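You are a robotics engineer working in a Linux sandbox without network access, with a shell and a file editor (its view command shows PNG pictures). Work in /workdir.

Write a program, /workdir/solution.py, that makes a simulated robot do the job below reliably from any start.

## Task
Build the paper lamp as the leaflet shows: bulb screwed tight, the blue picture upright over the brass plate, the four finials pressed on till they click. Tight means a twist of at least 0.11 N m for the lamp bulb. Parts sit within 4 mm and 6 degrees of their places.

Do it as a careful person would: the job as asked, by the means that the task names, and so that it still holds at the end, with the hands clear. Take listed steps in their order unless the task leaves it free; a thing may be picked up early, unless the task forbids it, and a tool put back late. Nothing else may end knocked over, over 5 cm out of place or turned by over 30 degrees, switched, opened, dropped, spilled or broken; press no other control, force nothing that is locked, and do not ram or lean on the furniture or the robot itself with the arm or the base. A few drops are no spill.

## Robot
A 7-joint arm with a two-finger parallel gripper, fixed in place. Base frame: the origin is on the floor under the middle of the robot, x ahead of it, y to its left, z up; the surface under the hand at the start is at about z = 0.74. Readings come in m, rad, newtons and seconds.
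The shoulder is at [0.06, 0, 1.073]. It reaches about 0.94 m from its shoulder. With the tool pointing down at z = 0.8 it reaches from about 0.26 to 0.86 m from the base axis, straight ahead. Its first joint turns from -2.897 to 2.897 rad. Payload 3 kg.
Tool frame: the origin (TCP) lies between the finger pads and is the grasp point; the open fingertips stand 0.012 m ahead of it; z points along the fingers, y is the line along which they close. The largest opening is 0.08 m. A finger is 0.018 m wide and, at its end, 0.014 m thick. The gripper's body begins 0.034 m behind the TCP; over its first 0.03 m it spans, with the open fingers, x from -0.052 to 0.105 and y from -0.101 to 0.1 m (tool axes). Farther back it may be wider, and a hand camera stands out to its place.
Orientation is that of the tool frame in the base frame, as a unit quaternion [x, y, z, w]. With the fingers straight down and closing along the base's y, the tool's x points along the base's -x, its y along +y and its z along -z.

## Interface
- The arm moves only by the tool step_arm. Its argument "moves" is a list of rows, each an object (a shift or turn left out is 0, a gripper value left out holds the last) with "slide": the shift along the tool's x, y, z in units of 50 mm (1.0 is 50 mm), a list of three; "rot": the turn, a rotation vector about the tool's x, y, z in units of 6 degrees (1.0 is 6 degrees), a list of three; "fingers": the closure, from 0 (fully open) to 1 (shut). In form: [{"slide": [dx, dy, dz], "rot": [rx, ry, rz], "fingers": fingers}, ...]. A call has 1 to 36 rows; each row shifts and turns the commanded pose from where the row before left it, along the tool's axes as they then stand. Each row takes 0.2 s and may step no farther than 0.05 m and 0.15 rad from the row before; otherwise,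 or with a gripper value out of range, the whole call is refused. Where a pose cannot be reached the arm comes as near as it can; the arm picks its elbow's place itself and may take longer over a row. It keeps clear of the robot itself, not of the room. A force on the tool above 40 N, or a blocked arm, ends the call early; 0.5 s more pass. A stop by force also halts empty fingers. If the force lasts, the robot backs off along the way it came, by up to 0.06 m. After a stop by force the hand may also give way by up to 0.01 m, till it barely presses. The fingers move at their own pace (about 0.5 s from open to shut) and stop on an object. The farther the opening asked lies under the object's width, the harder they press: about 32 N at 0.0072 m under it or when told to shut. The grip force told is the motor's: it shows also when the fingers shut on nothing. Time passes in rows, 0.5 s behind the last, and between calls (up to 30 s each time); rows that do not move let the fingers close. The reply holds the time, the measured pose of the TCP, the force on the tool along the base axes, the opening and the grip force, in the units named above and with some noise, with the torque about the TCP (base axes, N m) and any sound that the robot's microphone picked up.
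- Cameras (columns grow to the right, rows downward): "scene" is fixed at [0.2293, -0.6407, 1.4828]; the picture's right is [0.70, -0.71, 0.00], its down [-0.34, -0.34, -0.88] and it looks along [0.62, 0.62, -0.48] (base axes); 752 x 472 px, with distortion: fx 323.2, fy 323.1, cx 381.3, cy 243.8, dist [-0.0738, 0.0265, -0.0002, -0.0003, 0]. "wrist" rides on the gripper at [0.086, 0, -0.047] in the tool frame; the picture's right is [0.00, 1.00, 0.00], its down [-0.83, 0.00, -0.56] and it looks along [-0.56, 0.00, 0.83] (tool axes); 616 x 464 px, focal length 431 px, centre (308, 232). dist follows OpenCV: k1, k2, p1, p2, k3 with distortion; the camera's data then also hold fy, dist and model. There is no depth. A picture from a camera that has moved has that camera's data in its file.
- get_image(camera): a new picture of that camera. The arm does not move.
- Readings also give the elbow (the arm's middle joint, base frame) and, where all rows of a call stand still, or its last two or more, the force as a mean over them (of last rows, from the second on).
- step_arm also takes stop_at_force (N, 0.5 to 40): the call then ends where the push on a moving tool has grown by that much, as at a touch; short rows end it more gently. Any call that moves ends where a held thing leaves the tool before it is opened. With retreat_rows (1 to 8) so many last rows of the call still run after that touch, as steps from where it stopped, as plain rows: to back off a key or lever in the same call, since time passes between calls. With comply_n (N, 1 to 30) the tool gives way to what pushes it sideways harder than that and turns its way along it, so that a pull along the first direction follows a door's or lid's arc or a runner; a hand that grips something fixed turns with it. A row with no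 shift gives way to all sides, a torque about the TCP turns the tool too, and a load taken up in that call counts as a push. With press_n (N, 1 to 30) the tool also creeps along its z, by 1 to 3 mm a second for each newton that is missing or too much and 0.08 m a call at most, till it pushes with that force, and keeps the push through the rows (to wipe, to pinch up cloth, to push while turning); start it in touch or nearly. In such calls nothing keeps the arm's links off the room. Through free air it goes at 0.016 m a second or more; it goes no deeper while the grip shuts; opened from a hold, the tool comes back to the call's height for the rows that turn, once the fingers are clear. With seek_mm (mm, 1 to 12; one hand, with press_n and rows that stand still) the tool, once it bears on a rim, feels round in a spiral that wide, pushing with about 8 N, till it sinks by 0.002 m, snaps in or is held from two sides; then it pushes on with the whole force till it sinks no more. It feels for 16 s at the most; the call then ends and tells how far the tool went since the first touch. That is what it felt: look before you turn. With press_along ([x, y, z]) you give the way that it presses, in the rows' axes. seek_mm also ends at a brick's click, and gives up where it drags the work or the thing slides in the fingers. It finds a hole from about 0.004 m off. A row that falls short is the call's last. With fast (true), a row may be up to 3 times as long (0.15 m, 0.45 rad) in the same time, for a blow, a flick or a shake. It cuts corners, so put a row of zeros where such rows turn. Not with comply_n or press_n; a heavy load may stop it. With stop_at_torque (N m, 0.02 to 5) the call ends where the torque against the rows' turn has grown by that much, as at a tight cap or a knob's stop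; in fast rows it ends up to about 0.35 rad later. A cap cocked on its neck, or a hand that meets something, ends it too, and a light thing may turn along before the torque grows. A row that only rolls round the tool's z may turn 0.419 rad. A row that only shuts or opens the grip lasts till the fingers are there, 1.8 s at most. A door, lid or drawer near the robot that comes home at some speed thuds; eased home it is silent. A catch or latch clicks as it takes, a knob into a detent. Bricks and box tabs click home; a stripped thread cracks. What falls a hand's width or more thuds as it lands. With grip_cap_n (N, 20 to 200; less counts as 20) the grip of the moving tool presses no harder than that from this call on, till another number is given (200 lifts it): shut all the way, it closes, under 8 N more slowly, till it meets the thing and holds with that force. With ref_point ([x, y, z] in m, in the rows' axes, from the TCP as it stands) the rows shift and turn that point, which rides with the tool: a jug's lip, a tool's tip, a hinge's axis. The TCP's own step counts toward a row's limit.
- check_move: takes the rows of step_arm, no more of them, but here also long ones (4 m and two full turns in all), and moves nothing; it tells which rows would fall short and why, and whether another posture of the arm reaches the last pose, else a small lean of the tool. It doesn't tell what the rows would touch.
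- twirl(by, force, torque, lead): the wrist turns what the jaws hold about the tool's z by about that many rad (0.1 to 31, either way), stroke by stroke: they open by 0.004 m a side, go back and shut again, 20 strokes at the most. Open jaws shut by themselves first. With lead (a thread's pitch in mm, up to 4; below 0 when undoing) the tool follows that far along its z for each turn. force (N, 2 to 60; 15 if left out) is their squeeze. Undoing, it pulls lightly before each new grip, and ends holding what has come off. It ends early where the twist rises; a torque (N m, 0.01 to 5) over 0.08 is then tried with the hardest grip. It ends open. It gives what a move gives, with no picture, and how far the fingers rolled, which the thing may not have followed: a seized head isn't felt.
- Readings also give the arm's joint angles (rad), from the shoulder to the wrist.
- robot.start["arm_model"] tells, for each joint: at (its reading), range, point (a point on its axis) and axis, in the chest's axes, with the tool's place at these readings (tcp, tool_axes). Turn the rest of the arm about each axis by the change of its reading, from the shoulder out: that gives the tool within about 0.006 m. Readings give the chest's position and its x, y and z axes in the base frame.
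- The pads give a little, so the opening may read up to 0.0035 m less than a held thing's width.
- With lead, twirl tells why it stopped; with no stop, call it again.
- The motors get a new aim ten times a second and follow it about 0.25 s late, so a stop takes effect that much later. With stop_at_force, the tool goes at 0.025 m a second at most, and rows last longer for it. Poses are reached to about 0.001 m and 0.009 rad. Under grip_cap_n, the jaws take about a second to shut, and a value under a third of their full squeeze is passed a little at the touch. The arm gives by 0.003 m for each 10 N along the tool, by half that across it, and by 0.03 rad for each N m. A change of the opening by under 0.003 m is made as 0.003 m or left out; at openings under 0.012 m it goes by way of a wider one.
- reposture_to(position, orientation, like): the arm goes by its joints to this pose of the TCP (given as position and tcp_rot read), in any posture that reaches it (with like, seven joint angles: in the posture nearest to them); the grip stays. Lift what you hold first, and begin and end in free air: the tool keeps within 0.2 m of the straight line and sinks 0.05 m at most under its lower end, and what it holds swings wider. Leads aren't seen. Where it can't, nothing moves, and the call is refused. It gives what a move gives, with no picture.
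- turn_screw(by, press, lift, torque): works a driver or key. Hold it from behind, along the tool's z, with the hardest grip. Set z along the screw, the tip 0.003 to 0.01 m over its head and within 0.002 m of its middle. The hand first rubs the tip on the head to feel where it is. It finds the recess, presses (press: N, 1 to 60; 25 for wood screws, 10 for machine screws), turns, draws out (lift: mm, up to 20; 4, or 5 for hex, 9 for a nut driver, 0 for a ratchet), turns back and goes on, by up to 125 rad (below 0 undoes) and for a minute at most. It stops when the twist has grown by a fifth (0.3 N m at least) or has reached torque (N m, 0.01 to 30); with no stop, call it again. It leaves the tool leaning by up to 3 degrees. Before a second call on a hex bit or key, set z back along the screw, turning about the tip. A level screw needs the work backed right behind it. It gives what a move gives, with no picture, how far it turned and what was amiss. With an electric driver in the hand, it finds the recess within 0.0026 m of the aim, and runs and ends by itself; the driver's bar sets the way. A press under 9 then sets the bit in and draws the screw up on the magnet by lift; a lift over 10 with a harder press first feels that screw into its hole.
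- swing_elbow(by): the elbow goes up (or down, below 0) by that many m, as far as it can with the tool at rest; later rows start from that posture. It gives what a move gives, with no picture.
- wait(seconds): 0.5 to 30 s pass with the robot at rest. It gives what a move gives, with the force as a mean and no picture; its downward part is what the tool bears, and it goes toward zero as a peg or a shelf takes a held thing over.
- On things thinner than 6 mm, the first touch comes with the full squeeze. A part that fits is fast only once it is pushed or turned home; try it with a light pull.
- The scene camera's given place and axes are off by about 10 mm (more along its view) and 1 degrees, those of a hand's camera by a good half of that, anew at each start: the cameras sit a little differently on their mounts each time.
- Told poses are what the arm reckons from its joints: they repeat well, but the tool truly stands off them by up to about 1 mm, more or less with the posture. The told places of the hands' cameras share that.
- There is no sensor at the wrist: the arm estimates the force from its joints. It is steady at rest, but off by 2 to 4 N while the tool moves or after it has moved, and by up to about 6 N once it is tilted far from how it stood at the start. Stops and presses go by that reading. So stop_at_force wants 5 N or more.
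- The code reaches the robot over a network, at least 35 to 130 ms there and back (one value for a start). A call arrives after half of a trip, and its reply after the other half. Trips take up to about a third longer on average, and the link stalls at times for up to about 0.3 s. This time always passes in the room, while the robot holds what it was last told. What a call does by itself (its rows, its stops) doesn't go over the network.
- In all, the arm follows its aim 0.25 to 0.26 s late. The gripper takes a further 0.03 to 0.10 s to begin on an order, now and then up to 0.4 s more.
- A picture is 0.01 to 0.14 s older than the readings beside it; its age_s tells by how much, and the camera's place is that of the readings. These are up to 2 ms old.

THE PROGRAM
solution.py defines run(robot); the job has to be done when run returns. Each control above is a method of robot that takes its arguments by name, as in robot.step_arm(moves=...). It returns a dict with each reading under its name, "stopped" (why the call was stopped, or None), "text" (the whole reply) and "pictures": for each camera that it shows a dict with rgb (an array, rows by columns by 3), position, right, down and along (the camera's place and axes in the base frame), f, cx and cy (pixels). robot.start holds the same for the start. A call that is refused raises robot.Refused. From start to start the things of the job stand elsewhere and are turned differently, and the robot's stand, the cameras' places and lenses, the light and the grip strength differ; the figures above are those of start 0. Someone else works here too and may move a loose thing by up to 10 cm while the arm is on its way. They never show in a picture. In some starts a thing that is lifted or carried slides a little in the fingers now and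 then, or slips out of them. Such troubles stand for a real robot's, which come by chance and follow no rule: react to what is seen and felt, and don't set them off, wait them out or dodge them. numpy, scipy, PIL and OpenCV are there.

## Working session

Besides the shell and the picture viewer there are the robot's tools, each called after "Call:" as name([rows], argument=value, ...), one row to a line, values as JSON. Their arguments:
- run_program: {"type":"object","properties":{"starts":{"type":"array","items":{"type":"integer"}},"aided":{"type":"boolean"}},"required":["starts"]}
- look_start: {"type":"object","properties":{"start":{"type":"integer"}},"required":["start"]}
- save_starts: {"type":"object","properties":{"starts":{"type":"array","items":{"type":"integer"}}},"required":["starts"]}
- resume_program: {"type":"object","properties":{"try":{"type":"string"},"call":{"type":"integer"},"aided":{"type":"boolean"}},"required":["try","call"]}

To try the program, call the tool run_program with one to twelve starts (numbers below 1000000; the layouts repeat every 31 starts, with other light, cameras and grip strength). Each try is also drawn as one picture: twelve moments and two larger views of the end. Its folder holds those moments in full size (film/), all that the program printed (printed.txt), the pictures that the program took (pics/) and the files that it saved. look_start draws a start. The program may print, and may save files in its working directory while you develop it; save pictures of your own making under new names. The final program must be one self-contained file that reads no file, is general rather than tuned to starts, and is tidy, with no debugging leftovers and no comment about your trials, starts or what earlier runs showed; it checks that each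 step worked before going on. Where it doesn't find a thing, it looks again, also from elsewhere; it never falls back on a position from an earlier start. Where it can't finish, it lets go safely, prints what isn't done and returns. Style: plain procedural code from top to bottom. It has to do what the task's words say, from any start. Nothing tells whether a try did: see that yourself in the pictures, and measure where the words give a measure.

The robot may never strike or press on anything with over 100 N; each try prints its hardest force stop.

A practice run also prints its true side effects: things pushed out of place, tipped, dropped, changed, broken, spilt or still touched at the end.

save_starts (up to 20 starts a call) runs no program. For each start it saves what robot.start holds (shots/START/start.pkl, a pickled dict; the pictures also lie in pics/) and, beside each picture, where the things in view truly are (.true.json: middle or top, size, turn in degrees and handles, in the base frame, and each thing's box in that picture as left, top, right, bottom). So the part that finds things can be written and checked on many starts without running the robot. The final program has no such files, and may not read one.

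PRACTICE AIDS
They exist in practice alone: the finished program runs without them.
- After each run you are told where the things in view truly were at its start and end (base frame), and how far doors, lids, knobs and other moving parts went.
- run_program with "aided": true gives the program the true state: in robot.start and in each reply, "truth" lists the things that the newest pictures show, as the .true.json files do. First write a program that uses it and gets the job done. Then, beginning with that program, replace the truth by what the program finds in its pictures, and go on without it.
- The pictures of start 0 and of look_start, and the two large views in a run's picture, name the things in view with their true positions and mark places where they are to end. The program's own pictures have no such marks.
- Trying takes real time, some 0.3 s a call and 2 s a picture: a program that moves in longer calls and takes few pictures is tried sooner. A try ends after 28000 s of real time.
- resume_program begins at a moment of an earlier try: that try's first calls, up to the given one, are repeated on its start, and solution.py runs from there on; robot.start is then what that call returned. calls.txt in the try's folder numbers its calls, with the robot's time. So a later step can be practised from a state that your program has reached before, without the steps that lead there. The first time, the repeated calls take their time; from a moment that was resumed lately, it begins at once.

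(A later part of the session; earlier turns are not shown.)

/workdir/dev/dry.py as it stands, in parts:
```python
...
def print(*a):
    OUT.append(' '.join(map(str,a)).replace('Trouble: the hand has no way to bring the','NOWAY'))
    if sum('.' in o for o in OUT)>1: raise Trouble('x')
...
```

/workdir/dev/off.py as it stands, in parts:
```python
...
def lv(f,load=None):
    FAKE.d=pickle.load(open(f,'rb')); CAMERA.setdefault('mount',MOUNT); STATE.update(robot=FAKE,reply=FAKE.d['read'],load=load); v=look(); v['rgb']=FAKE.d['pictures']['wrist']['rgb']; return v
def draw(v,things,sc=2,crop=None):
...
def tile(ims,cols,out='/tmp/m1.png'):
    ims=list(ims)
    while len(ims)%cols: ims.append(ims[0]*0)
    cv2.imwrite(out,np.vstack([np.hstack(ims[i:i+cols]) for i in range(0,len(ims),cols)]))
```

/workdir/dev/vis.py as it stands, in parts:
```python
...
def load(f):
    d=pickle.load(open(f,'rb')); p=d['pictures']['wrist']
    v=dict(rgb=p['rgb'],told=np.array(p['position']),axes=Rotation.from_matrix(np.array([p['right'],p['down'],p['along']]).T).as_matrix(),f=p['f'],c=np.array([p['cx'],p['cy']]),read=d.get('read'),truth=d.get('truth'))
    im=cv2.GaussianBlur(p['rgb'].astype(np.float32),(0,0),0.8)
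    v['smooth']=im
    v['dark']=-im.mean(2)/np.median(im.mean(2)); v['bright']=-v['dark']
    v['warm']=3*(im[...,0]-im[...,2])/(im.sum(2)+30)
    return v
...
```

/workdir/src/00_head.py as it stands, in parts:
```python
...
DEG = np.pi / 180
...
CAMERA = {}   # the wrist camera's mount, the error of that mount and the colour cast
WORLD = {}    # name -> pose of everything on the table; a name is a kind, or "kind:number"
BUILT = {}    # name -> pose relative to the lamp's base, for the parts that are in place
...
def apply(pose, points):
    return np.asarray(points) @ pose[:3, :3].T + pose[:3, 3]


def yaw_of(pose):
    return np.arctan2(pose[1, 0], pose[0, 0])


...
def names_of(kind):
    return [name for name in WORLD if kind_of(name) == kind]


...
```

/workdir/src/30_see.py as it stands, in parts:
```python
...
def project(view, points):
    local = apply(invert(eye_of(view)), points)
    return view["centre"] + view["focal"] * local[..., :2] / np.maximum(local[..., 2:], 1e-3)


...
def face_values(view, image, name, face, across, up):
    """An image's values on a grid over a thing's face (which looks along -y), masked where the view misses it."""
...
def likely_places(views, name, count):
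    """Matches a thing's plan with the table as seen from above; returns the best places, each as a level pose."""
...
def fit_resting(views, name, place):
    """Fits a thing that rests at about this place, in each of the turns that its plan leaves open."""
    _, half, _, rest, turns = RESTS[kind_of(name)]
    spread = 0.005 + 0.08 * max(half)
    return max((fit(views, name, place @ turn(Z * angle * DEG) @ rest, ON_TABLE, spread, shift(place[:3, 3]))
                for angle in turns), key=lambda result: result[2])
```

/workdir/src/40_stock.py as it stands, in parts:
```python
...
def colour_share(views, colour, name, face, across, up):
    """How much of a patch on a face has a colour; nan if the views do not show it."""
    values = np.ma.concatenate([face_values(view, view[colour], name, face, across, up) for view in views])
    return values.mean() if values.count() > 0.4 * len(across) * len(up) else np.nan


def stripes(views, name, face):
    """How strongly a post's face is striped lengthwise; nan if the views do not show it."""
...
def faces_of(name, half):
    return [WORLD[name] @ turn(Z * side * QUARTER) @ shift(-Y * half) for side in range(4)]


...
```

Call:
run_program(starts=[157,158,159,160,161,162,163,164,165,166], aided=true)

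```text
start 157: the program ran to its end; ended at 175 s after 111 calls; force stops 0; side effects: none; picture: runs/019_start157/film.png
truly, at the start (base frame, m): paper lamp base middle [0.614, 0.057, 0.767], turned 178.0 degrees; lamp post middle [0.75, 0.365, 0.847], turned 0.0 degrees; lamp post middle [0.75, 0.315, 0.847], turned -90.0 degrees; lamp post middle [0.75, 0.265, 0.847], turned 90.0 degrees; lamp post middle [0.75, 0.215, 0.847], turned 180.0 degrees; white lattice panel middle [0.763, -0.27, 0.825], turned -90.0 degrees; white lattice panel middle [0.713, -0.27, 0.825], turned -90.0 degrees; white lattice panel middle [0.667, -0.27, 0.825], turned -90.0 degrees; blue picture panel middle [0.613, -0.27, 0.825], turned -90.0 degrees; lamp top frame middle [0.589, 0.359, 0.769], turned 117.0 degrees; lamp bulb middle [0.736, -0.055, 0.755], turned 132.0 degrees; brass finial middle [0.829, 0.019, 0.749], turned -104.0 degrees; brass finial middle [0.481, -0.205, 0.749], turned -84.0 degrees; brass finial middle [0.802, -0.196, 0.749], turned 126.0 degrees; brass finial middle [0.643, -0.114, 0.749], turned 92.0 degrees
truly, at the end (base frame, m): paper lamp base middle [0.614, 0.057, 0.767], turned 178.0 degrees; lamp post middle [0.75, 0.365, 0.847], turned 0.0 degrees; lamp post middle [0.75, 0.315, 0.847], turned -90.0 degrees; lamp post middle [0.75, 0.265, 0.847], turned 90.0 degrees; lamp post middle [0.75, 0.215, 0.847], turned 180.0 degrees; white lattice panel middle [0.763, -0.27, 0.825], turned -90.0 degrees; white lattice panel middle [0.713, -0.27, 0.825], turned -90.0 degrees; white lattice panel middle [0.667, -0.27, 0.825], turned -90.0 degrees; blue picture panel middle [0.613, -0.27, 0.825], turned -90.0 degrees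; lamp top frame middle [0.589, 0.359, 0.769], turned 117.0 degrees; lamp bulb middle [0.736, -0.055, 0.755], turned 132.0 degrees; brass finial middle [0.829, 0.019, 0.749], turned -104.0 degrees; brass finial middle [0.481, -0.205, 0.749], turned -84.0 degrees; brass finial middle [0.802, -0.196, 0.749], turned 126.0 degrees; brass finial middle [0.643, -0.114, 0.749], turned 92.0 degrees
48 Trouble: the panel rack is not to be seen.
100 Trouble: the panel rack is not to be seen.
175 Not done.

start 158: the program ran to its end; ended at 521 s after 324 calls; force stops 0; side effects: none; picture: runs/019_start158/film.png
truly, at the start (base frame, m): paper lamp base middle [0.77, 0.043, 0.767], turned -98.0 degrees; lamp post middle [0.75, 0.515, 0.847], turned 0.0 degrees; lamp post middle [0.75, 0.465, 0.847], turned -90.0 degrees; lamp post middle [0.75, 0.415, 0.847], turned 90.0 degrees; lamp post middle [0.75, 0.365, 0.847], turned 180.0 degrees; white lattice panel middle [0.763, -0.12, 0.825], turned -90.0 degrees; white lattice panel middle [0.713, -0.12, 0.825], turned -90.0 degrees; white lattice panel middle [0.667, -0.12, 0.825], turned -90.0 degrees; blue picture panel middle [0.613, -0.12, 0.825], turned -90.0 degrees; lamp top frame middle [0.607, 0.472, 0.769], turned 61.0 degrees; lamp bulb middle [0.546, 0.084, 0.755], turned 146.0 degrees; brass finial middle [0.764, 0.18, 0.749], turned -160.0 degrees; brass finial middle [0.727, 0.244, 0.749], turned -5.0 degrees; brass finial middle [0.496, -0.064, 0.749], turned 4.0 degrees; brass finial middle [0.467, -0.125, 0.749], turned 86.0 degrees
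truly, at the end (base frame, m): paper lamp base middle [0.77, 0.043, 0.767], turned -98.0 degrees; lamp post middle [0.75, 0.515, 0.847], turned 0.0 degrees; lamp post middle [0.75, 0.465, 0.847], turned -90.0 degrees; lamp post middle [0.75, 0.415, 0.847], turned 90.0 degrees; lamp post middle [0.75, 0.365, 0.847], turned 180.0 degrees; white lattice panel middle [0.763, -0.12, 0.825], turned -90.0 degrees; white lattice panel middle [0.713, -0.12, 0.825], turned -90.0 degrees; white lattice panel middle [0.667, -0.12, 0.825], turned -90.0 degrees; blue picture panel middle [0.613, -0.12, 0.825], turned -90.0 degrees; lamp top frame middle [0.607, 0.472, 0.769], turned 61.0 degrees; lamp bulb middle [0.546, 0.084, 0.755], turned 146.0 degrees; brass finial middle [0.764, 0.18, 0.749], turned -160.0 degrees; brass finial middle [0.727, 0.244, 0.749], turned -5.0 degrees; brass finial middle [0.496, -0.064, 0.749], turned 4.0 degrees; brass finial middle [0.467, -0.125, 0.749], turned 86.0 degrees
88 Trouble: the grooves of the posts are not to be made out.
193 Trouble: the grooves of the posts are not to be made out.
299 Trouble: the grooves of the posts are not to be made out.
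406 Trouble: the grooves of the posts are not to be made out.
514 Trouble: the grooves of the posts are not to be made out.
514 Not done.

start 159: the program ran to its end; ended at 592 s after 325 calls; force stops 0; side effects: none; picture: runs/019_start159/film.png
truly, at the start (base frame, m): paper lamp base middle [0.693, 0.157, 0.767], turned -81.0 degrees; lamp post middle [0.75, 0.515, 0.847], turned 0.0 degrees; lamp post middle [0.75, 0.465, 0.847], turned -90.0 degrees; lamp post middle [0.75, 0.415, 0.847], turned 90.0 degrees; lamp post middle [0.75, 0.365, 0.847], turned 180.0 degrees; white lattice panel middle [0.763, -0.12, 0.825], turned -90.0 degrees; white lattice panel middle [0.713, -0.12, 0.825], turned -90.0 degrees; white lattice panel middle [0.667, -0.12, 0.825], turned -90.0 degrees; blue picture panel middle [0.613, -0.12, 0.825], turned -90.0 degrees; lamp top frame middle [0.604, 0.4, 0.769], turned -97.0 degrees; lamp bulb middle [0.491, 0.069, 0.755], turned -37.0 degrees; brass finial middle [0.818, 0.192, 0.749], turned 28.0 degrees; brass finial middle [0.52, 0.209, 0.749], turned -46.0 degrees; brass finial middle [0.55, 0.081, 0.749], turned 116.0 degrees; brass finial middle [0.463, 0.39, 0.749], turned -140.0 degrees
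truly, at the end (base frame, m): paper lamp base middle [0.693, 0.157, 0.767], turned -81.0 degrees; lamp post middle [0.75, 0.515, 0.847], turned 0.0 degrees; lamp post middle [0.75, 0.465, 0.847], turned -90.0 degrees; lamp post middle [0.75, 0.415, 0.847], turned 90.0 degrees; lamp post middle [0.75, 0.365, 0.847], turned 180.0 degrees; white lattice panel middle [0.763, -0.12, 0.825], turned -90.0 degrees; white lattice panel middle [0.713, -0.12, 0.825], turned -90.0 degrees; white lattice panel middle [0.667, -0.12, 0.825], turned -90.0 degrees; blue picture panel middle [0.613, -0.12, 0.825], turned -90.0 degrees; lamp top frame middle [0.604, 0.4, 0.769], turned -97.0 degrees; lamp bulb middle [0.491, 0.069, 0.755], turned -37.0 degrees; brass finial middle [0.818, 0.192, 0.749], turned 28.0 degrees; brass finial middle [0.52, 0.209, 0.749], turned -46.0 degrees; brass finial middle [0.55, 0.081, 0.749], turned 116.0 degrees; brass finial middle [0.463, 0.39, 0.749], turned -140.0 degrees
104 Trouble: the grooves of the posts are not to be made out.
223 Trouble: the grooves of the posts are not to be made out.
344 Trouble: the grooves of the posts are not to be made out.
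465 Trouble: the grooves of the posts are not to be made out.
584 Trouble: the grooves of the posts are not to be made out.
584 Not done.

start 160: the program ran to its end; ended at 74 s after 43 calls; force stops 0; side effects: none; picture: runs/019_start160/film.png
truly, at the start (base frame, m): paper lamp base middle [0.637, 0.099, 0.767], turned 138.0 degrees; lamp post middle [0.75, 0.415, 0.847], turned 0.0 degrees; lamp post middle [0.75, 0.365, 0.847], turned -90.0 degrees; lamp post middle [0.75, 0.315, 0.847], turned 90.0 degrees; lamp post middle [0.75, 0.265, 0.847], turned 180.0 degrees; white lattice panel middle [0.763, -0.22, 0.825], turned -90.0 degrees; white lattice panel middle [0.713, -0.22, 0.825], turned -90.0 degrees; white lattice panel middle [0.667, -0.22, 0.825], turned -90.0 degrees; blue picture panel middle [0.613, -0.22, 0.825], turned -90.0 degrees; lamp top frame middle [0.568, 0.409, 0.769], turned -104.0 degrees; lamp bulb middle [0.796, 0.003, 0.755], turned 179.0 degrees; brass finial middle [0.613, -0.117, 0.749], turned -53.0 degrees; brass finial middle [0.688, -0.101, 0.749], turned -9.0 degrees; brass finial middle [0.491, 0.009, 0.749], turned -96.0 degrees; brass finial middle [0.753, -0.103, 0.749], turned -94.0 degrees
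truly, at the end (base frame, m): paper lamp base middle [0.637, 0.099, 0.767], turned 138.0 degrees; lamp post middle [0.75, 0.415, 0.847], turned 0.0 degrees; lamp post middle [0.75, 0.365, 0.847], turned -90.0 degrees; lamp post middle [0.75, 0.315, 0.847], turned 90.0 degrees; lamp post middle [0.75, 0.265, 0.847], turned 180.0 degrees; white lattice panel middle [0.763, -0.22, 0.825], turned -90.0 degrees; white lattice panel middle [0.713, -0.22, 0.825], turned -90.0 degrees; white lattice panel middle [0.667, -0.22, 0.825], turned -90.0 degrees; blue picture panel middle [0.613, -0.22, 0.825], turned -90.0 degrees; lamp top frame middle [0.568, 0.409, 0.769], turned -104.0 degrees; lamp bulb middle [0.796, 0.003, 0.755], turned 179.0 degrees; brass finial middle [0.613, -0.117, 0.749], turned -53.0 degrees; brass finial middle [0.688, -0.101, 0.749], turned -9.0 degrees; brass finial middle [0.491, 0.009, 0.749], turned -96.0 degrees; brass finial middle [0.753, -0.103, 0.749], turned -94.0 degrees
74 Not done.

start 161: the program ran to its end; ended at 87 s after 43 calls; force stops 0; side effects: none; picture: runs/019_start161/film.png
truly, at the start (base frame, m): paper lamp base middle [0.723, -0.031, 0.767], turned -81.0 degrees; lamp post middle [0.75, 0.415, 0.847], turned 0.0 degrees; lamp post middle [0.75, 0.365, 0.847], turned -90.0 degrees; lamp post middle [0.75, 0.315, 0.847], turned 90.0 degrees; lamp post middle [0.75, 0.265, 0.847], turned 180.0 degrees; white lattice panel middle [0.763, -0.22, 0.825], turned -90.0 degrees; white lattice panel middle [0.713, -0.22, 0.825], turned -90.0 degrees; white lattice panel middle [0.667, -0.22, 0.825], turned -90.0 degrees; blue picture panel middle [0.613, -0.22, 0.825], turned -90.0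 degrees; lamp top frame middle [0.612, 0.47, 0.769], turned -6.0 degrees; brass finial middle [0.764, 0.108, 0.749], turned -118.0 degrees; brass finial middle [0.605, 0.176, 0.749], turned -173.0 degrees; brass finial middle [0.664, 0.173, 0.749], turned -127.0 degrees; brass finial middle [0.56, 0.352, 0.749], turned -78.0 degrees
truly, at the end (base frame, m): paper lamp base middle [0.723, -0.031, 0.767], turned -81.0 degrees; lamp post middle [0.75, 0.415, 0.847], turned 0.0 degrees; lamp post middle [0.75, 0.365, 0.847], turned -90.0 degrees; lamp post middle [0.75, 0.315, 0.847], turned 90.0 degrees; lamp post middle [0.75, 0.265, 0.847], turned 180.0 degrees; white lattice panel middle [0.763, -0.22, 0.825], turned -90.0 degrees; white lattice panel middle [0.713, -0.22, 0.825], turned -90.0 degrees; white lattice panel middle [0.667, -0.22, 0.825], turned -90.0 degrees; blue picture panel middle [0.613, -0.22, 0.825], turned -90.0 degrees; lamp top frame middle [0.612, 0.47, 0.769], turned -6.0 degrees; lamp bulb middle [0.704, -0.316, 0.755], turned -178.0 degrees; brass finial middle [0.764, 0.108, 0.749], turned -118.0 degrees; brass finial middle [0.605, 0.176, 0.749], turned -173.0 degrees; brass finial middle [0.664, 0.173, 0.749], turned -127.0 degrees; brass finial middle [0.56, 0.352, 0.749], turned -78.0 degrees
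87 Not done.

start 162: the program ran to its end; ended at 89 s after 45 calls; force stops 0; side effects: none; picture: runs/019_start162/film.png
truly, at the start (base frame, m): paper lamp base middle [0.647, 0.042, 0.767], turned -88.0 degrees; lamp post middle [0.7, 0.515, 0.847], turned 0.0 degrees; lamp post middle [0.7, 0.465, 0.847], turned -90.0 degrees; lamp post middle [0.7, 0.415, 0.847], turned 90.0 degrees; lamp post middle [0.7, 0.365, 0.847], turned 180.0 degrees; white lattice panel middle [0.713, -0.12, 0.825], turned -90.0 degrees; white lattice panel middle [0.663, -0.12, 0.825], turned -90.0 degrees; white lattice panel middle [0.617, -0.12, 0.825], turned -90.0 degrees; blue picture panel middle [0.563, -0.12, 0.825], turned -90.0 degrees; lamp top frame middle [0.517, 0.419, 0.769], turned 11.0 degrees; lamp bulb middle [0.456, 0.129, 0.755], turned -156.0 degrees; brass finial middle [0.609, 0.222, 0.749], turned 20.0 degrees; brass finial middle [0.65, 0.287, 0.749], turned 173.0 degrees; brass finial middle [0.708, 0.182, 0.749], turned -38.0 degrees; brass finial middle [0.765, 0.179, 0.749], turned 79.0 degrees
truly, at the end (base frame, m): paper lamp base middle [0.647, 0.042, 0.767], turned -88.0 degrees; lamp post middle [0.7, 0.515, 0.847], turned 0.0 degrees; lamp post middle [0.7, 0.465, 0.847], turned -90.0 degrees; lamp post middle [0.7, 0.415, 0.847], turned 90.0 degrees; lamp post middle [0.7, 0.365, 0.847], turned 180.0 degrees; white lattice panel middle [0.713, -0.12, 0.825], turned -90.0 degrees; white lattice panel middle [0.663, -0.12, 0.825], turned -90.0 degrees; white lattice panel middle [0.617, -0.12, 0.825], turned -90.0 degrees; blue picture panel middle [0.563, -0.12, 0.825], turned -90.0 degrees; lamp top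 frame middle [0.517, 0.419, 0.769], turned 11.0 degrees; lamp bulb middle [0.456, 0.129, 0.755], turned -156.0 degrees; brass finial middle [0.609, 0.222, 0.749], turned 20.0 degrees; brass finial middle [0.65, 0.287, 0.749], turned 173.0 degrees; brass finial middle [0.708, 0.182, 0.749], turned -38.0 degrees; brass finial middle [0.765, 0.179, 0.749], turned 79.0 degrees
89 Not done.

start 163: the program ran to its end; ended at 90 s after 44 calls; force stops 0; side effects: none; picture: runs/019_start163/film.png
truly, at the start (base frame, m): paper lamp base middle [0.542, 0.212, 0.767], turned 77.0 degrees; lamp post middle [0.65, 0.515, 0.847], turned 0.0 degrees; lamp post middle [0.65, 0.465, 0.847], turned -90.0 degrees; lamp post middle [0.65, 0.415, 0.847], turned 90.0 degrees; lamp post middle [0.65, 0.365, 0.847], turned 180.0 degrees; white lattice panel middle [0.663, -0.12, 0.825], turned -90.0 degrees; white lattice panel middle [0.613, -0.12, 0.825], turned -90.0 degrees; white lattice panel middle [0.567, -0.12, 0.825], turned -90.0 degrees; blue picture panel middle [0.513, -0.12, 0.825], turned -90.0 degrees; lamp top frame middle [0.516, 0.529, 0.769], turned 124.0 degrees; lamp bulb middle [0.4, 0.061, 0.755], turned -16.0 degrees; brass finial middle [0.513, -0.006, 0.749], turned 104.0 degrees; brass finial middle [0.554, 0.377, 0.749], turned 139.0 degrees; brass finial middle [0.699, 0.353, 0.749], turned -171.0 degrees; brass finial middle [0.702, 0.028, 0.749], turned -99.0 degrees
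truly, at the end (base frame, m): paper lamp base middle [0.542, 0.212, 0.767], turned 77.0 degrees; lamp post middle [0.65, 0.515, 0.847], turned 0.0 degrees; lamp post middle [0.65, 0.465, 0.847], turned -90.0 degrees; lamp post middle [0.65, 0.415, 0.847], turned 90.0 degrees; lamp post middle [0.65, 0.365, 0.847], turned 180.0 degrees; white lattice panel middle [0.663, -0.12, 0.825], turned -90.0 degrees; white lattice panel middle [0.613, -0.12, 0.825], turned -90.0 degrees; white lattice panel middle [0.567, -0.12, 0.825], turned -90.0 degrees; blue picture panel middle [0.513, -0.12, 0.825], turned -90.0 degrees; lamp bulb middle [0.4, 0.061, 0.755], turned -16.0 degrees; brass finial middle [0.513, -0.006, 0.749], turned 104.0 degrees; brass finial middle [0.699, 0.353, 0.749], turned -171.0 degrees; brass finial middle [0.702, 0.028, 0.749], turned -99.0 degrees
90 Not done.

start 164: the program ran to its end; ended at 77 s after 43 calls; force stops 0; side effects: none; picture: runs/019_start164/film.png
truly, at the start (base frame, m): paper lamp base middle [0.65, 0.125, 0.767], turned 96.0 degrees; lamp post middle [0.75, 0.415, 0.847], turned 0.0 degrees; lamp post middle [0.75, 0.365, 0.847], turned -90.0 degrees; lamp post middle [0.75, 0.315, 0.847], turned 90.0 degrees; lamp post middle [0.75, 0.265, 0.847], turned 180.0 degrees; white lattice panel middle [0.763, -0.22, 0.825], turned -90.0 degrees; white lattice panel middle [0.713, -0.22, 0.825], turned -90.0 degrees; white lattice panel middle [0.667, -0.22, 0.825], turned -90.0 degrees; blue picture panel middle [0.613, -0.22, 0.825], turned -90.0 degrees; lamp top frame middle [0.576, 0.449, 0.769], turned -129.0 degrees; lamp bulb middle [0.532, -0.207, 0.755], turned 83.0 degrees;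 brass finial middle [0.663, 0.281, 0.749], turned 40.0 degrees; brass finial middle [0.775, 0.07, 0.749], turned 142.0 degrees; brass finial middle [0.499, 0.149, 0.749], turned -110.0 degrees; brass finial middle [0.54, 0.261, 0.749], turned -58.0 degrees
truly, at the end (base frame, m): paper lamp base middle [0.65, 0.125, 0.767], turned 96.0 degrees; lamp post middle [0.75, 0.415, 0.847], turned 0.0 degrees; lamp post middle [0.75, 0.365, 0.847], turned -90.0 degrees; lamp post middle [0.75, 0.315, 0.847], turned 90.0 degrees; lamp post middle [0.75, 0.265, 0.847], turned 180.0 degrees; white lattice panel middle [0.763, -0.22, 0.825], turned -90.0 degrees; white lattice panel middle [0.713, -0.22, 0.825], turned -90.0 degrees; white lattice panel middle [0.667, -0.22, 0.825], turned -90.0 degrees; blue picture panel middle [0.613, -0.22, 0.825], turned -90.0 degrees; lamp top frame middle [0.576, 0.449, 0.769], turned -129.0 degrees; lamp bulb middle [0.532, -0.207, 0.755], turned 83.0 degrees; brass finial middle [0.663, 0.281, 0.749], turned 40.0 degrees; brass finial middle [0.775, 0.07, 0.749], turned 142.0 degrees; brass finial middle [0.499, 0.149, 0.749], turned -110.0 degrees; brass finial middle [0.54, 0.261, 0.749], turned -58.0 degrees
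77 Not done.

start 165: the program ran to its end; ended at 217 s after 115 calls; force stops 0; side effects: none; picture: runs/019_start165/film.png
truly, at the start (base frame, m): paper lamp base middle [0.663, 0.157, 0.767], turned 14.0 degrees; lamp post middle [0.7, 0.465, 0.847], turned 0.0 degrees; lamp post middle [0.7, 0.415, 0.847], turned -90.0 degrees; lamp post middle [0.7, 0.365, 0.847], turned 90.0 degrees; lamp post middle [0.7, 0.315, 0.847], turned 180.0 degrees; white lattice panel middle [0.713, -0.17, 0.825], turned -90.0 degrees; white lattice panel middle [0.663, -0.17, 0.825], turned -90.0 degrees; white lattice panel middle [0.617, -0.17, 0.825], turned -90.0 degrees; blue picture panel middle [0.563, -0.17, 0.825], turned -90.0 degrees; lamp top frame middle [0.546, 0.461, 0.769], turned 133.0 degrees; lamp bulb middle [0.497, -0.193, 0.755], turned -36.0 degrees; brass finial middle [0.489, 0.153, 0.749], turned -1.0 degrees; brass finial middle [0.561, -0.046, 0.749], turned 63.0 degrees; brass finial middle [0.603, 0.315, 0.749], turned -91.0 degrees; brass finial middle [0.522, -0.114, 0.749], turned -118.0 degrees
truly, at the end (base frame, m): paper lamp base middle [0.663, 0.157, 0.767], turned 14.0 degrees; lamp post middle [0.7, 0.465, 0.847], turned 0.0 degrees; lamp post middle [0.7, 0.415, 0.847], turned -90.0 degrees; lamp post middle [0.7, 0.365, 0.847], turned 90.0 degrees; lamp post middle [0.7, 0.315, 0.847], turned 180.0 degrees; white lattice panel middle [0.713, -0.17, 0.825], turned -90.0 degrees; white lattice panel middle [0.663, -0.17, 0.825], turned -90.0 degrees; white lattice panel middle [0.617, -0.17, 0.825], turned -90.0 degrees; blue picture panel middle [0.563, -0.17, 0.825], turned -90.0 degrees; lamp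 top frame middle [0.546, 0.461, 0.769], turned 133.0 degrees; lamp bulb middle [0.497, -0.193, 0.755], turned -36.0 degrees; brass finial middle [0.489, 0.153, 0.749], turned -1.0 degrees; brass finial middle [0.561, -0.046, 0.749], turned 63.0 degrees; brass finial middle [0.522, -0.114, 0.749], turned -118.0 degrees
106 Trouble: the grooves of the posts are not to be made out.
217 Not done.

start 166: the program ran to its end; ended at 178 s after 112 calls; force stops 0; side effects: none; picture: runs/019_start166/film.png
truly, at the start (base frame, m): paper lamp base middle [0.661, -0.007, 0.767], turned -6.0 degrees; lamp post middle [0.65, 0.465, 0.847], turned 0.0 degrees; lamp post middle [0.65, 0.415, 0.847], turned -90.0 degrees; lamp post middle [0.65, 0.365, 0.847], turned 90.0 degrees; lamp post middle [0.65, 0.315, 0.847], turned 180.0 degrees; white lattice panel middle [0.663, -0.17, 0.825], turned -90.0 degrees; white lattice panel middle [0.613, -0.17, 0.825], turned -90.0 degrees; white lattice panel middle [0.567, -0.17, 0.825], turned -90.0 degrees; blue picture panel middle [0.513, -0.17, 0.825], turned -90.0 degrees; lamp top frame middle [0.488, 0.545, 0.769], turned -84.0 degrees; lamp bulb middle [0.687, 0.171, 0.755], turned 85.0 degrees; brass finial middle [0.586, 0.172, 0.749], turned -115.0 degrees; brass finial middle [0.438, -0.14, 0.749], turned 115.0 degrees; brass finial middle [0.473, -0.025, 0.749], turned 68.0 degrees; brass finial middle [0.582, 0.273, 0.749], turned -45.0 degrees
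truly, at the end (base frame, m): paper lamp base middle [0.661, -0.007, 0.767], turned -6.0 degrees; lamp post middle [0.65, 0.465, 0.847], turned 0.0 degrees; lamp post middle [0.65, 0.415, 0.847], turned -90.0 degrees; lamp post middle [0.65, 0.365, 0.847], turned 90.0 degrees; lamp post middle [0.65, 0.315, 0.847], turned 180.0 degrees; white lattice panel middle [0.663, -0.17, 0.825], turned -90.0 degrees; white lattice panel middle [0.613, -0.17, 0.825], turned -90.0 degrees; white lattice panel middle [0.567, -0.17, 0.825], turned -90.0 degrees; blue picture panel middle [0.513, -0.17, 0.825], turned -90.0 degrees; lamp top frame middle [0.488, 0.545, 0.769], turned -84.0 degrees; lamp bulb middle [0.687, 0.171, 0.755], turned 85.0 degrees; brass finial middle [0.586, 0.172, 0.749], turned -115.0 degrees; brass finial middle [0.438, -0.14, 0.749], turned 115.0 degrees; brass finial middle [0.473, -0.025, 0.749], turned 68.0 degrees; brass finial middle [0.582, 0.273, 0.749], turned -45.0 degrees
51 Trouble: the brass plate is not to be seen.
98 Trouble: the brass plate is not to be seen.
178 Not done.
```

```bash
cd /workdir; for d in runs/019_*; do tail -1 $d/log.txt; done
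```

```text
 174.7 real 160.35457634925842
 521.2 real 449.12293553352356
 591.4 real 467.5330514907837
  74.4 real 81.37178540229797
  87.0 real 114.67410492897034
  88.6 real 114.1114227771759
  90.2 real 117.68435311317444
  77.1 real 72.78129243850708
 217.4 real 213.7500250339508
 178.1 real 142.26482820510864
```

```bash
cd /workdir; for s in 157 158 159 165 166; do echo == $s; grep -h "search\|match\|PRINT" runs/019_start$s/log.txt | cut -c1-130 | awk '/PRINT/{n++} n<1' | awk '/match post/{a[$3]=$0;next} /search (fin|bulb|block|leaf|frame)/{next} {print} END{for(k in a)print a[k]}'; done; for s in 160 161 162 163 164; do echo == $s;  grep -h "search\|match" runs/019_start$s/log.txt | awk '{printf "%s", ($2=="search")? " "$3 ($4=="rack"?" "$6:" "$5) : "\n"$0}' | cut -c1-200; echo; done
```

```text
== 157
  48.3 match base [-1.8   2.14 -1.8  -1.8 ] True
  48.3 search panel rack False [(0.2, 644), (0.13, 602), (0.1, 305)] 
== 158
  49.3 match base [  nan -1.8   2.2  -0.49] True
  49.3 search panel rack True [(0.58, 3839), (0.14, 684), (0.09, 212)] [ 685.52 -118.71  767.66]
  49.3 search post rack True [(0.92, 3143)] [749.88 441.82 764.31]
  88.0 match post:1 [-2.7  10.24  3.37 -1.89] True
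  88.0 match post:2 [-2.42  3.1   6.03  4.98] False
  88.0 match post:3 [-2.51 11.81   nan -2.62] True
  88.0 match post:0 [-2.56  2.6   3.15  6.13] False
== 159
  55.1 match base [-1.8    nan -1.8   2.19] True
  55.1 search panel rack True [(0.68, 2930), (0.17, 911), (0.07, 247)] [ 691.36 -120.48  767.94]
  55.1 search post rack True [(0.89, 5181)] [751.93 439.9  764.34]
 104.3 match post:1 [-2.52  3.01 10.68  9.93] False
 104.3 match post:2 [-2.64  7.8   3.71 -2.22] True
 104.3 match post:3 [-1.12  3.53  6.21 -2.17] True
 104.3 match post:0 [-2.58 19.22   nan -2.7 ] True
== 165
  50.4 match base [ 2.2 -1.8 -1.8 -1.8] True
  50.4 search panel rack True [(0.74, 2260), (0.16, 653), (0.1, 550)] [ 639.58 -171.32  768.44]
  50.4 search post rack True [(0.83, 6923)] [701.01 389.28 764.64]
 105.8 match post:1 [  nan  4.06  4.02 -1.39] True
 105.8 match post:2 [ 3.47   nan  1.07 -2.51] False
 105.8 match post:3 [-2.66   nan  7.16 -2.66] True
 105.8 match post:0 [-1.55  2.63  2.89   nan] True
== 166
  50.6 match base [-1.8  -1.8  -1.79 -0.45] False
== 160

  46.4 match base [-1.8  2.2 -1.8 -1.8] True leaflet [(0.88, frame [(0.84, panel [(0.82, post [(0.89, block [(0.89, bulb [(0.86, finial:0 [(0.83, finial:1 [(0.87, finial:2 [(0.82, finial:3 [(0.88,
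  69.4 match post:0 [ 6.34 -2.47 -2.4    nan] True
  69.4 match post:1 [-2.49 -2.48  1.57   nan] True
  69.4 match post:2 [ 3.05  4.07 -2.17   nan] True
  69.4 match post:3 [-2.69  3.29  5.77   nan] True

== 161

  50.4 match base [-1.8 -1.8 -1.8  2.2] True leaflet [(0.92, frame [(0.87, panel [(0.67, post [(0.93, block [(0.91, bulb [(0.7, finial:0 [(0.9, finial:1 [(0.89, finial:2 [(0.9, finial:3 [(0.89,
  82.0 match post:0 [ 8.64 -2.53 -2.43   nan] True
  82.0 match post:1 [-2.09 -2.43  2.22   nan] True
  82.0 match post:2 [ 3.47  4.15 -2.16   nan] True
  82.0 match post:3 [-2.62  4.1   5.87   nan] True

== 162

  50.1 match base [-1.08 -1.8  -1.8   2.05] True leaflet [(0.76, frame [(0.93, panel [(0.58, post [(0.95, block [(0.96, bulb [(0.86, finial:0 [(0.91, finial:1 [(0.95, finial:2 [(0.93, finial:3 [(0.96,
  82.1 match post:0 [ 8.05   nan -2.48  4.15] True
  82.1 match post:1 [-1.9    nan  5.18  4.26] True
  82.1 match post:2 [ 1.11   nan -2.56 -2.38] True
  82.1 match post:3 [-2.55   nan  5.53 -2.63] True

== 163

  50.0 match base [ 1.42 -1.78 -1.8  -1.8 ] True leaflet [(0.78, frame [(0.9, panel [(0.73, post [(0.91, block [(0.92, bulb [(0.75, finial:0 [(0.93, finial:1 [(0.88, finial:2 [(0.89, finial:3 [(0.94,
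  84.1 match post:0 [ 5.51   nan -2.78  4.06] True
  84.1 match post:1 [-2.53   nan  3.53  3.82] True
  84.1 match post:2 [ 1.66   nan -2.56 -2.29] True
  84.1 match post:3 [-2.26   nan  5.71 -2.6 ] True

== 164

  49.4 match base [-1.8   1.75 -1.8  -1.8 ] True leaflet [(0.88, frame [(0.91, panel [(0.83, post [(0.88, block [(0.91, bulb [(0.8, finial:0 [(0.91, finial:1 [(0.94, finial:2 [(0.9, finial:3 [(0.9,
  72.1 match post:0 [ 6.32   nan -2.65  3.72] True
  72.1 match post:1 [-2.4    nan  3.96  3.99] True
  72.1 match post:2 [ 1.74   nan -2.71 -2.48] True
  72.1 match post:3 [-2.27   nan  5.79 -2.7 ] True
```

```bash
cd /workdir; cat > dev/t9.py <<'E'
exec(open('/workdir/dev/off.py').read())
def restore(f):
    d=pickle.load(open(f,'rb'))['state']; WORLD.clear(); WORLD.update(d['WORLD']); BUILT.clear(); BUILT.update(d['BUILT']); CAMERA.clear(); CAMERA.update(d['CAMERA']); return d['load']
def lvs(f):
    return lv(f,restore(f))
if __name__=='__main__':
  ims=[]
  for s in (158,159):
    fs=sorted(glob.glob(f'runs/019_start{s}/v*.pkl'))
    for f in fs[11:17]:
        v=lvs(f)
        if 'post rack' not in WORLD: continue
        print(f,[[round(float(stripes([v],n,fc)),2) for fc in faces_of(n,0.01)] for n in names_of('post')])
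        ims.append(cv2.resize(draw(v,[('post rack',WORLD['post rack'])],1),None,fx=0.75,fy=0.75,interpolation=cv2.INTER_AREA))
  tile(ims,3)
E
python3 dev/t9.py
```

```text
runs/019_start158/v037.pkl [[1.29, nan, nan, 0.87], [0.14, nan, nan, 1.03], [0.63, nan, nan, 0.12], [0.12, nan, nan, 0.04]]
runs/019_start158/v040.pkl [[nan, nan, 1.61, 1.21], [nan, nan, 2.62, 0.84], [nan, nan, nan, 0.07], [nan, nan, nan, 0.05]]
runs/019_start158/v043.pkl [[nan, nan, 0.43, nan], [nan, nan, 0.96, 0.33], [0.1, 1.06, nan, nan], [0.03, nan, nan, 0.05]]
runs/019_start158/v046.pkl [[nan, 0.07, 1.18, nan], [nan, 1.35, 1.0, nan], [0.05, nan, nan, 1.2], [nan, nan, nan, 0.08]]
runs/019_start158/v049.pkl [[0.07, nan, nan, 1.45], [0.04, nan, nan, 0.03], [nan, 1.06, 1.35, nan], [0.07, 2.22, nan, nan]]
runs/019_start158/v053.pkl [[nan, nan, 1.23, 0.8], [nan, nan, 1.23, nan], [nan, nan, nan, nan], [nan, nan, nan, nan]]
runs/019_start159/v038.pkl [[nan, 0.03, 0.09, nan], [nan, 0.09, 0.72, nan], [nan, 0.98, 0.11, nan], [nan, 0.91, 1.27, nan]]
runs/019_start159/v041.pkl [[nan, 0.05, nan, nan], [nan, 0.07, nan, nan], [1.88, 1.06, nan, nan], [0.5, 1.3, nan, nan]]
runs/019_start159/v044.pkl [[0.02, nan, nan, 0.04], [0.08, 0.99, nan, nan], [nan, nan, 0.88, 0.19], [nan, 0.51, nan, nan]]
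runs/019_start159/v047.pkl [[nan, nan, nan, 0.06], [0.04, nan, nan, 1.94], [nan, 1.36, 1.12, nan], [0.06, 1.19, nan, nan]]
runs/019_start159/v050.pkl [[0.07, 3.33, nan, nan], [nan, 0.99, 2.05, nan], [0.05, nan, nan, 0.04], [nan, nan, 1.49, 0.12]]
runs/019_start159/v054.pkl [[nan, nan, nan, nan], [0.04, nan, nan, nan], [nan, nan, 1.33, 0.04], [nan, 1.43, 0.92, nan]]
```

View /tmp/m1.png

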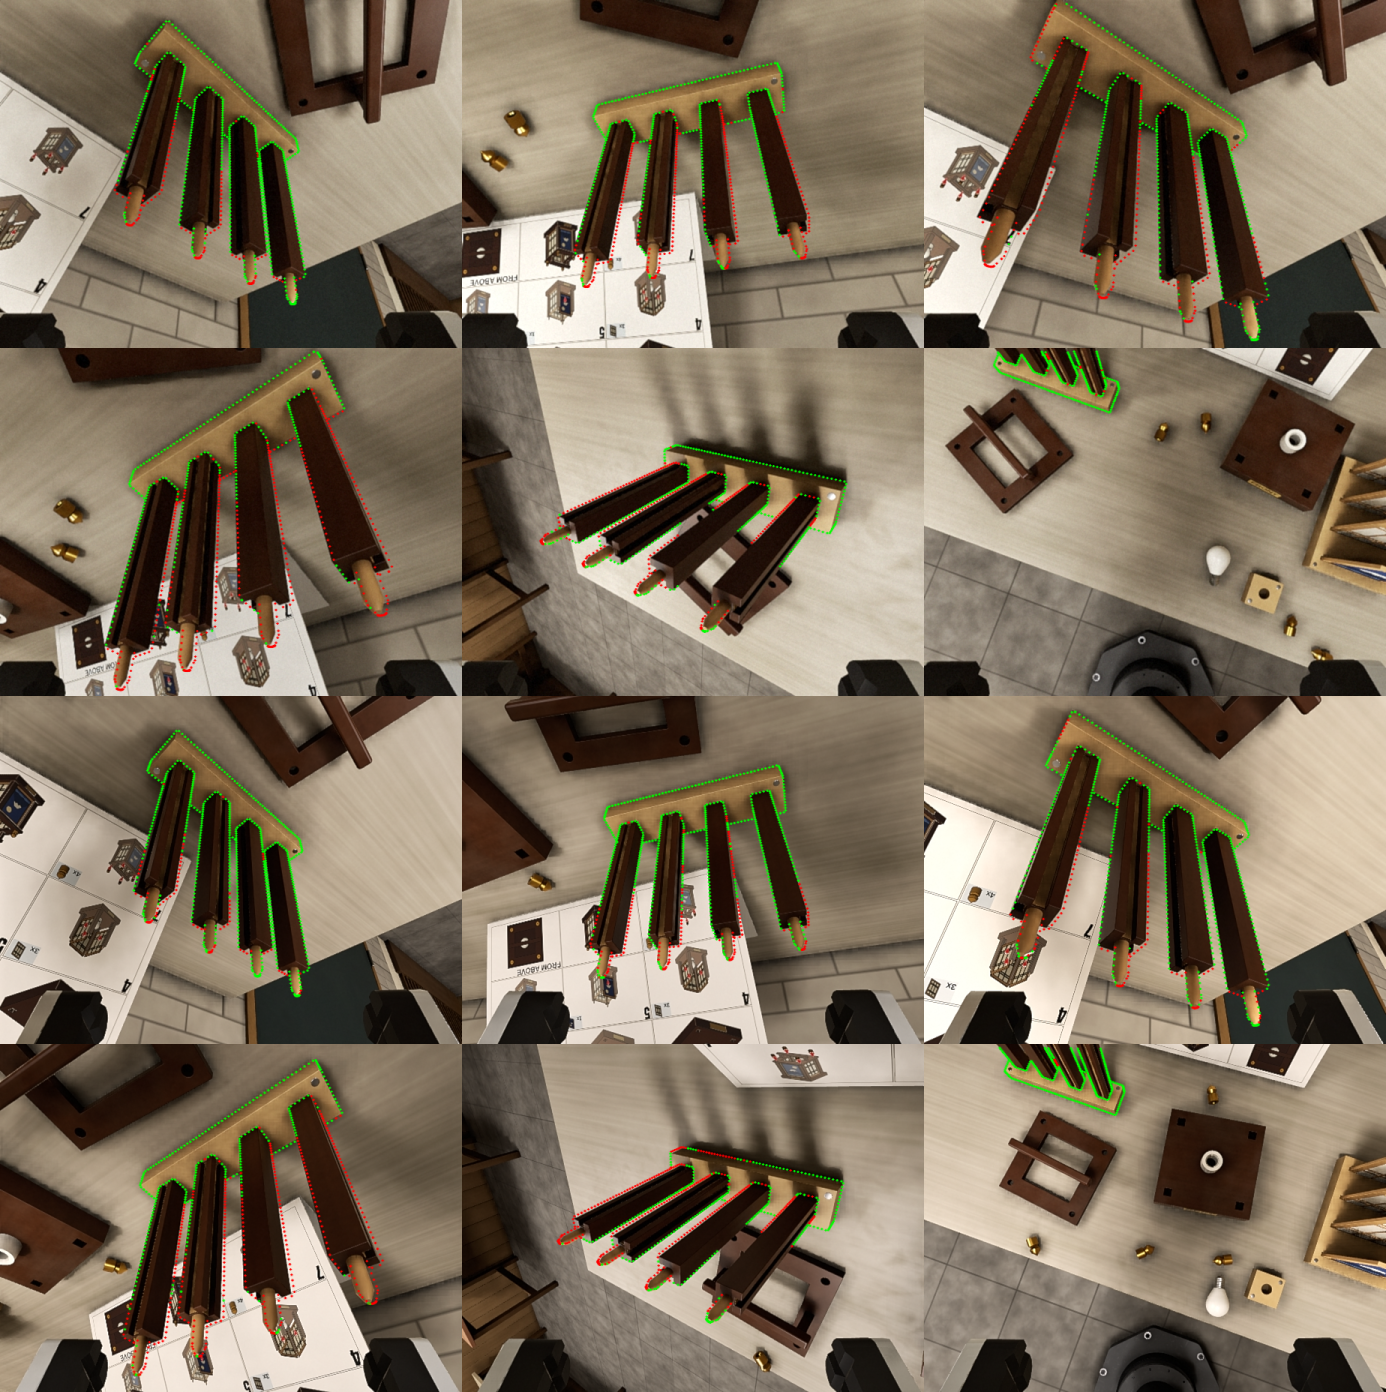

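```bash
cd /workdir; cat > dev/t10.py <<'E'
__name__='x'
exec(open('/workdir/dev/t9.py').read())
ims=[]
fs=sorted(glob.glob('runs/019_start157/v*.pkl')); restore(fs[-1]); W=dict(WORLD)
V=[lv(f) for f in fs[:11]]
for n in list(WORLD):
    if n not in('table','base','leaflet','frame'): del WORLD[n]
print(W['panel rack'][:3,3])
for p in likely_places(V,'panel rack',5): print(p[:3,3],yaw_of(p)/DEG,fit_resting(V,'panel rack',p)[1:])
for i in (1,2): ims+= [V[i]['rgb'][:,:,::-1],np.dstack([V[i]['wood']*255]*3).astype(np.uint8)]
fs=sorted(glob.glob('runs/019_start166/v*.pkl')); restore(fs[11]); V=[lv(f) for f in fs[:11]]
for v in V:
    print([round(float(colour_share([v],'wood','base',face,np.linspace(-0.025, 0.025, 20), np.linspace(-0.02, -0.01, 5))),2) for face in faces_of('base',0.08)])
for i in (0,9): ims+= [V[i]['rgb'][:,:,::-1],np.dstack([V[i]['wood']*255]*3).astype(np.uint8)]
tile([cv2.resize(i,None,fx=0.6,fy=0.6,interpolation=cv2.INTER_AREA) for i in ims],4)
E
python3 dev/t10.py
```

```text
[ 0.6909 -0.2689  0.7682]
[ 0.69  -0.232  0.74 ] 90.4670202838142 (np.float64(0.19798146363555374), np.float64(636.1452159803323))
[ 0.65 -0.26  0.74] 0.0 (np.float64(0.0874900889903522), np.float64(288.44261594545105))
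[ 0.742 -0.26   0.74 ] 0.0 (np.float64(0.08579363578174996), np.float64(246.21001055060748))
[0.746 0.284 0.74 ] 28.94944649082054 (np.float64(0.13383504057528783), np.float64(602.7648499145712))
[ 0.582 -0.196  0.74 ] 72.37361622705134 (np.float64(0.09639056744943057), np.float64(298.2671790332314))Traceback (most recent call last):
  File "/workdir/dev/t10.py", line 13, in <module>
    print([round(float(colour_share([v],'wood','base',face,np.linspace(-0.025, 0.025, 20), np.linspace(-0.02, -0.01, 5))),2) for face in faces_of('base',0.08)])
                                                                                                                                         ~~~~~~~~^^^^^^^^^^^^^
  File "/workdir/src/40_stock.py", line 104, in faces_of
    return [WORLD[name] @ turn(Z * side * QUARTER) @ shift(-Y * half) for side in range(4)]
            ~~~~~^^^^^^
KeyError: 'base'
```

View /tmp/m1.png

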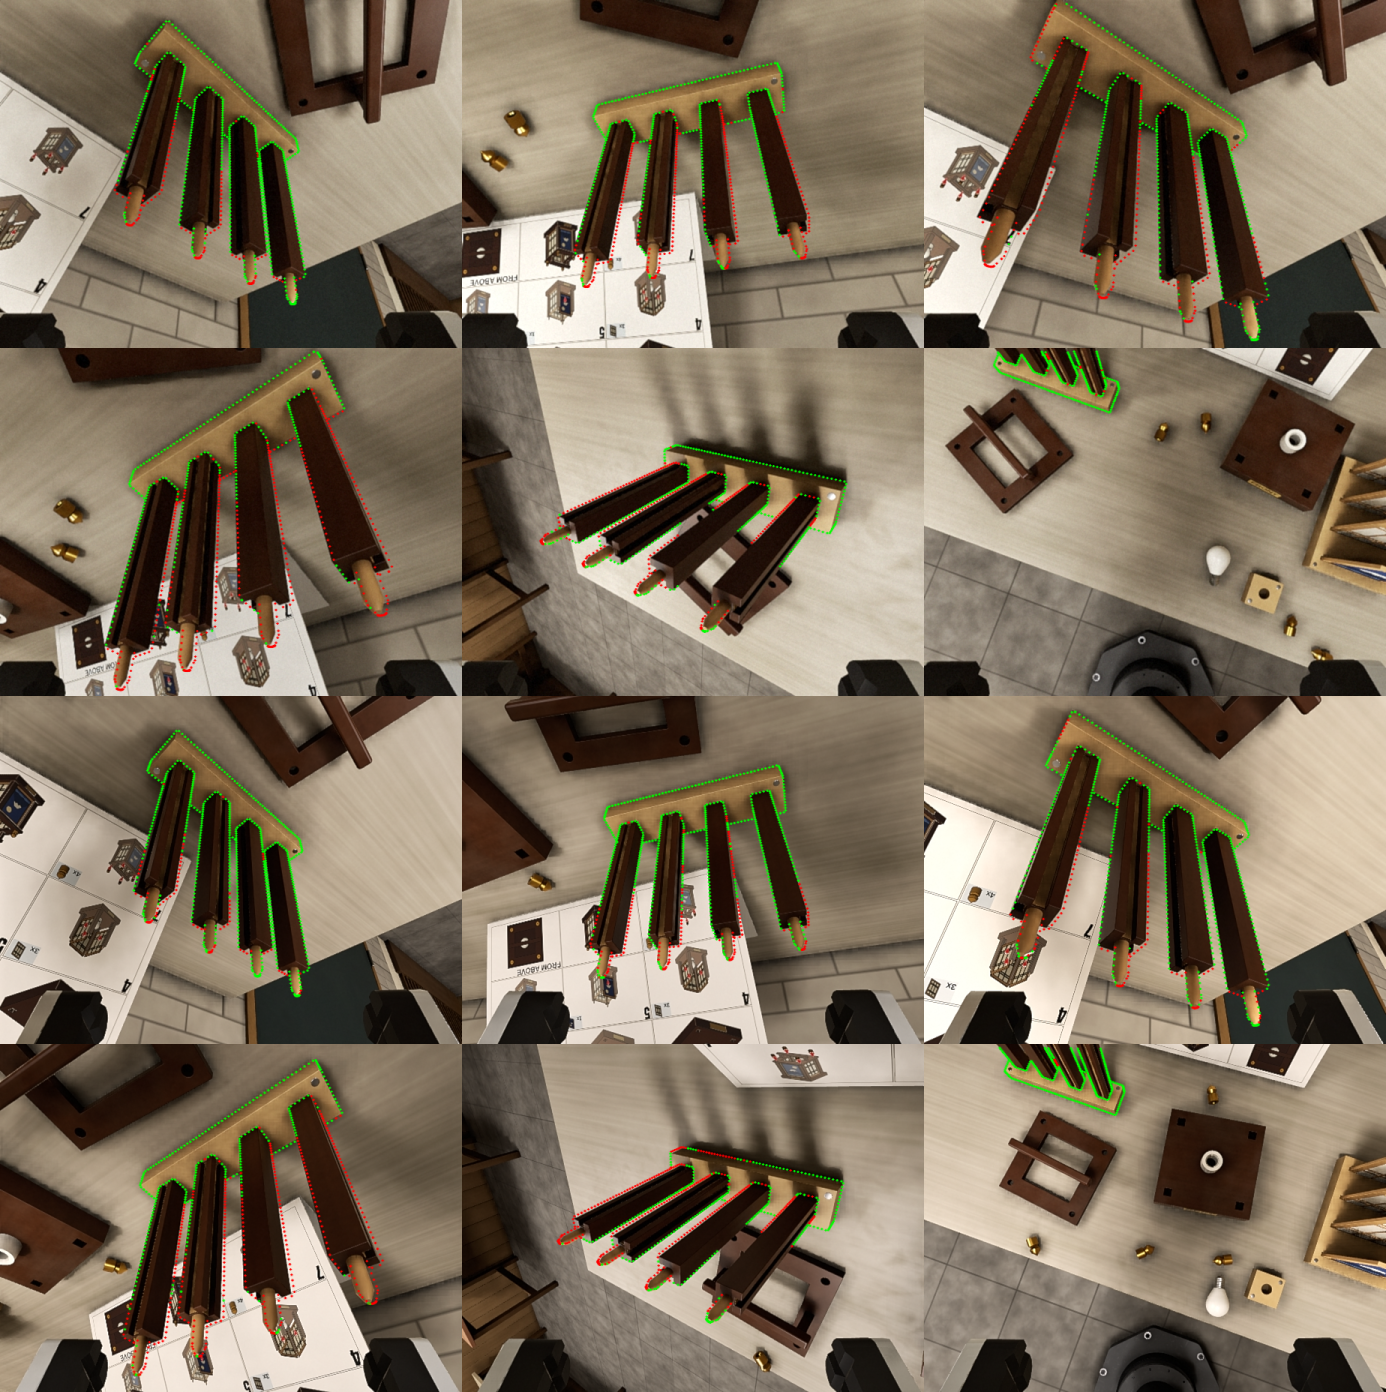

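```bash
cd /workdir; cat > dev/t10.py <<'E'
__name__='x'
exec(open('/workdir/dev/t9.py').read())
ims=[]
fs=sorted(glob.glob('runs/019_start166/v*.pkl')); restore(fs[-1]); V=[lv(f) for f in fs[:11]]
for v in V:
    s=[round(float(colour_share([v],'wood','base',face,np.linspace(-0.025, 0.025, 20), np.linspace(-0.02, -0.01, 5))),2) for face in faces_of('base',0.08)]
    print(s)
    if s[0]==s[0]:
        c=project(v,apply(WORLD['base'],(0,-0.08,-0.015))).astype(int); x,y=np.clip(c-70,0,(476,324))
        ims.append(cv2.resize(np.hstack([v['rgb'][y:y+140,x:x+140,::-1],np.dstack([v['wood'][y:y+140,x:x+140]*255]*3).astype(np.uint8)]),None,fx=1.5,fy=1.5))
        print([np.round(face_values(v,v['tones'][...,k].copy(),'base',faces_of('base',0.08)[0],np.linspace(-0.025, 0.025, 20)+o, np.linspace(-0.02, -0.01, 5)).mean(),2) for o in(0,0.05) for k in range(3)])
tile(ims,2,'/tmp/m2.png')
E
python3 dev/t10.py
```

```text
[nan, nan, nan, nan]
[0.16, nan, nan, nan]
[np.float64(0.23), np.float64(0.18), np.float64(0.18), np.float64(0.13), np.float64(0.13), np.float64(0.93)]
[nan, nan, nan, nan]
[nan, nan, nan, nan]
[nan, nan, nan, nan]
[nan, nan, nan, nan]
[nan, nan, 0.0, nan]
[nan, nan, nan, 0.0]
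[0.23, nan, nan, nan]
[np.float64(0.21), np.float64(0.19), np.float64(0.36), np.float64(0.09), np.float64(0.06), np.float64(0.96)]
[nan, 0.0, nan, nan]
[nan, nan, nan, nan]
```

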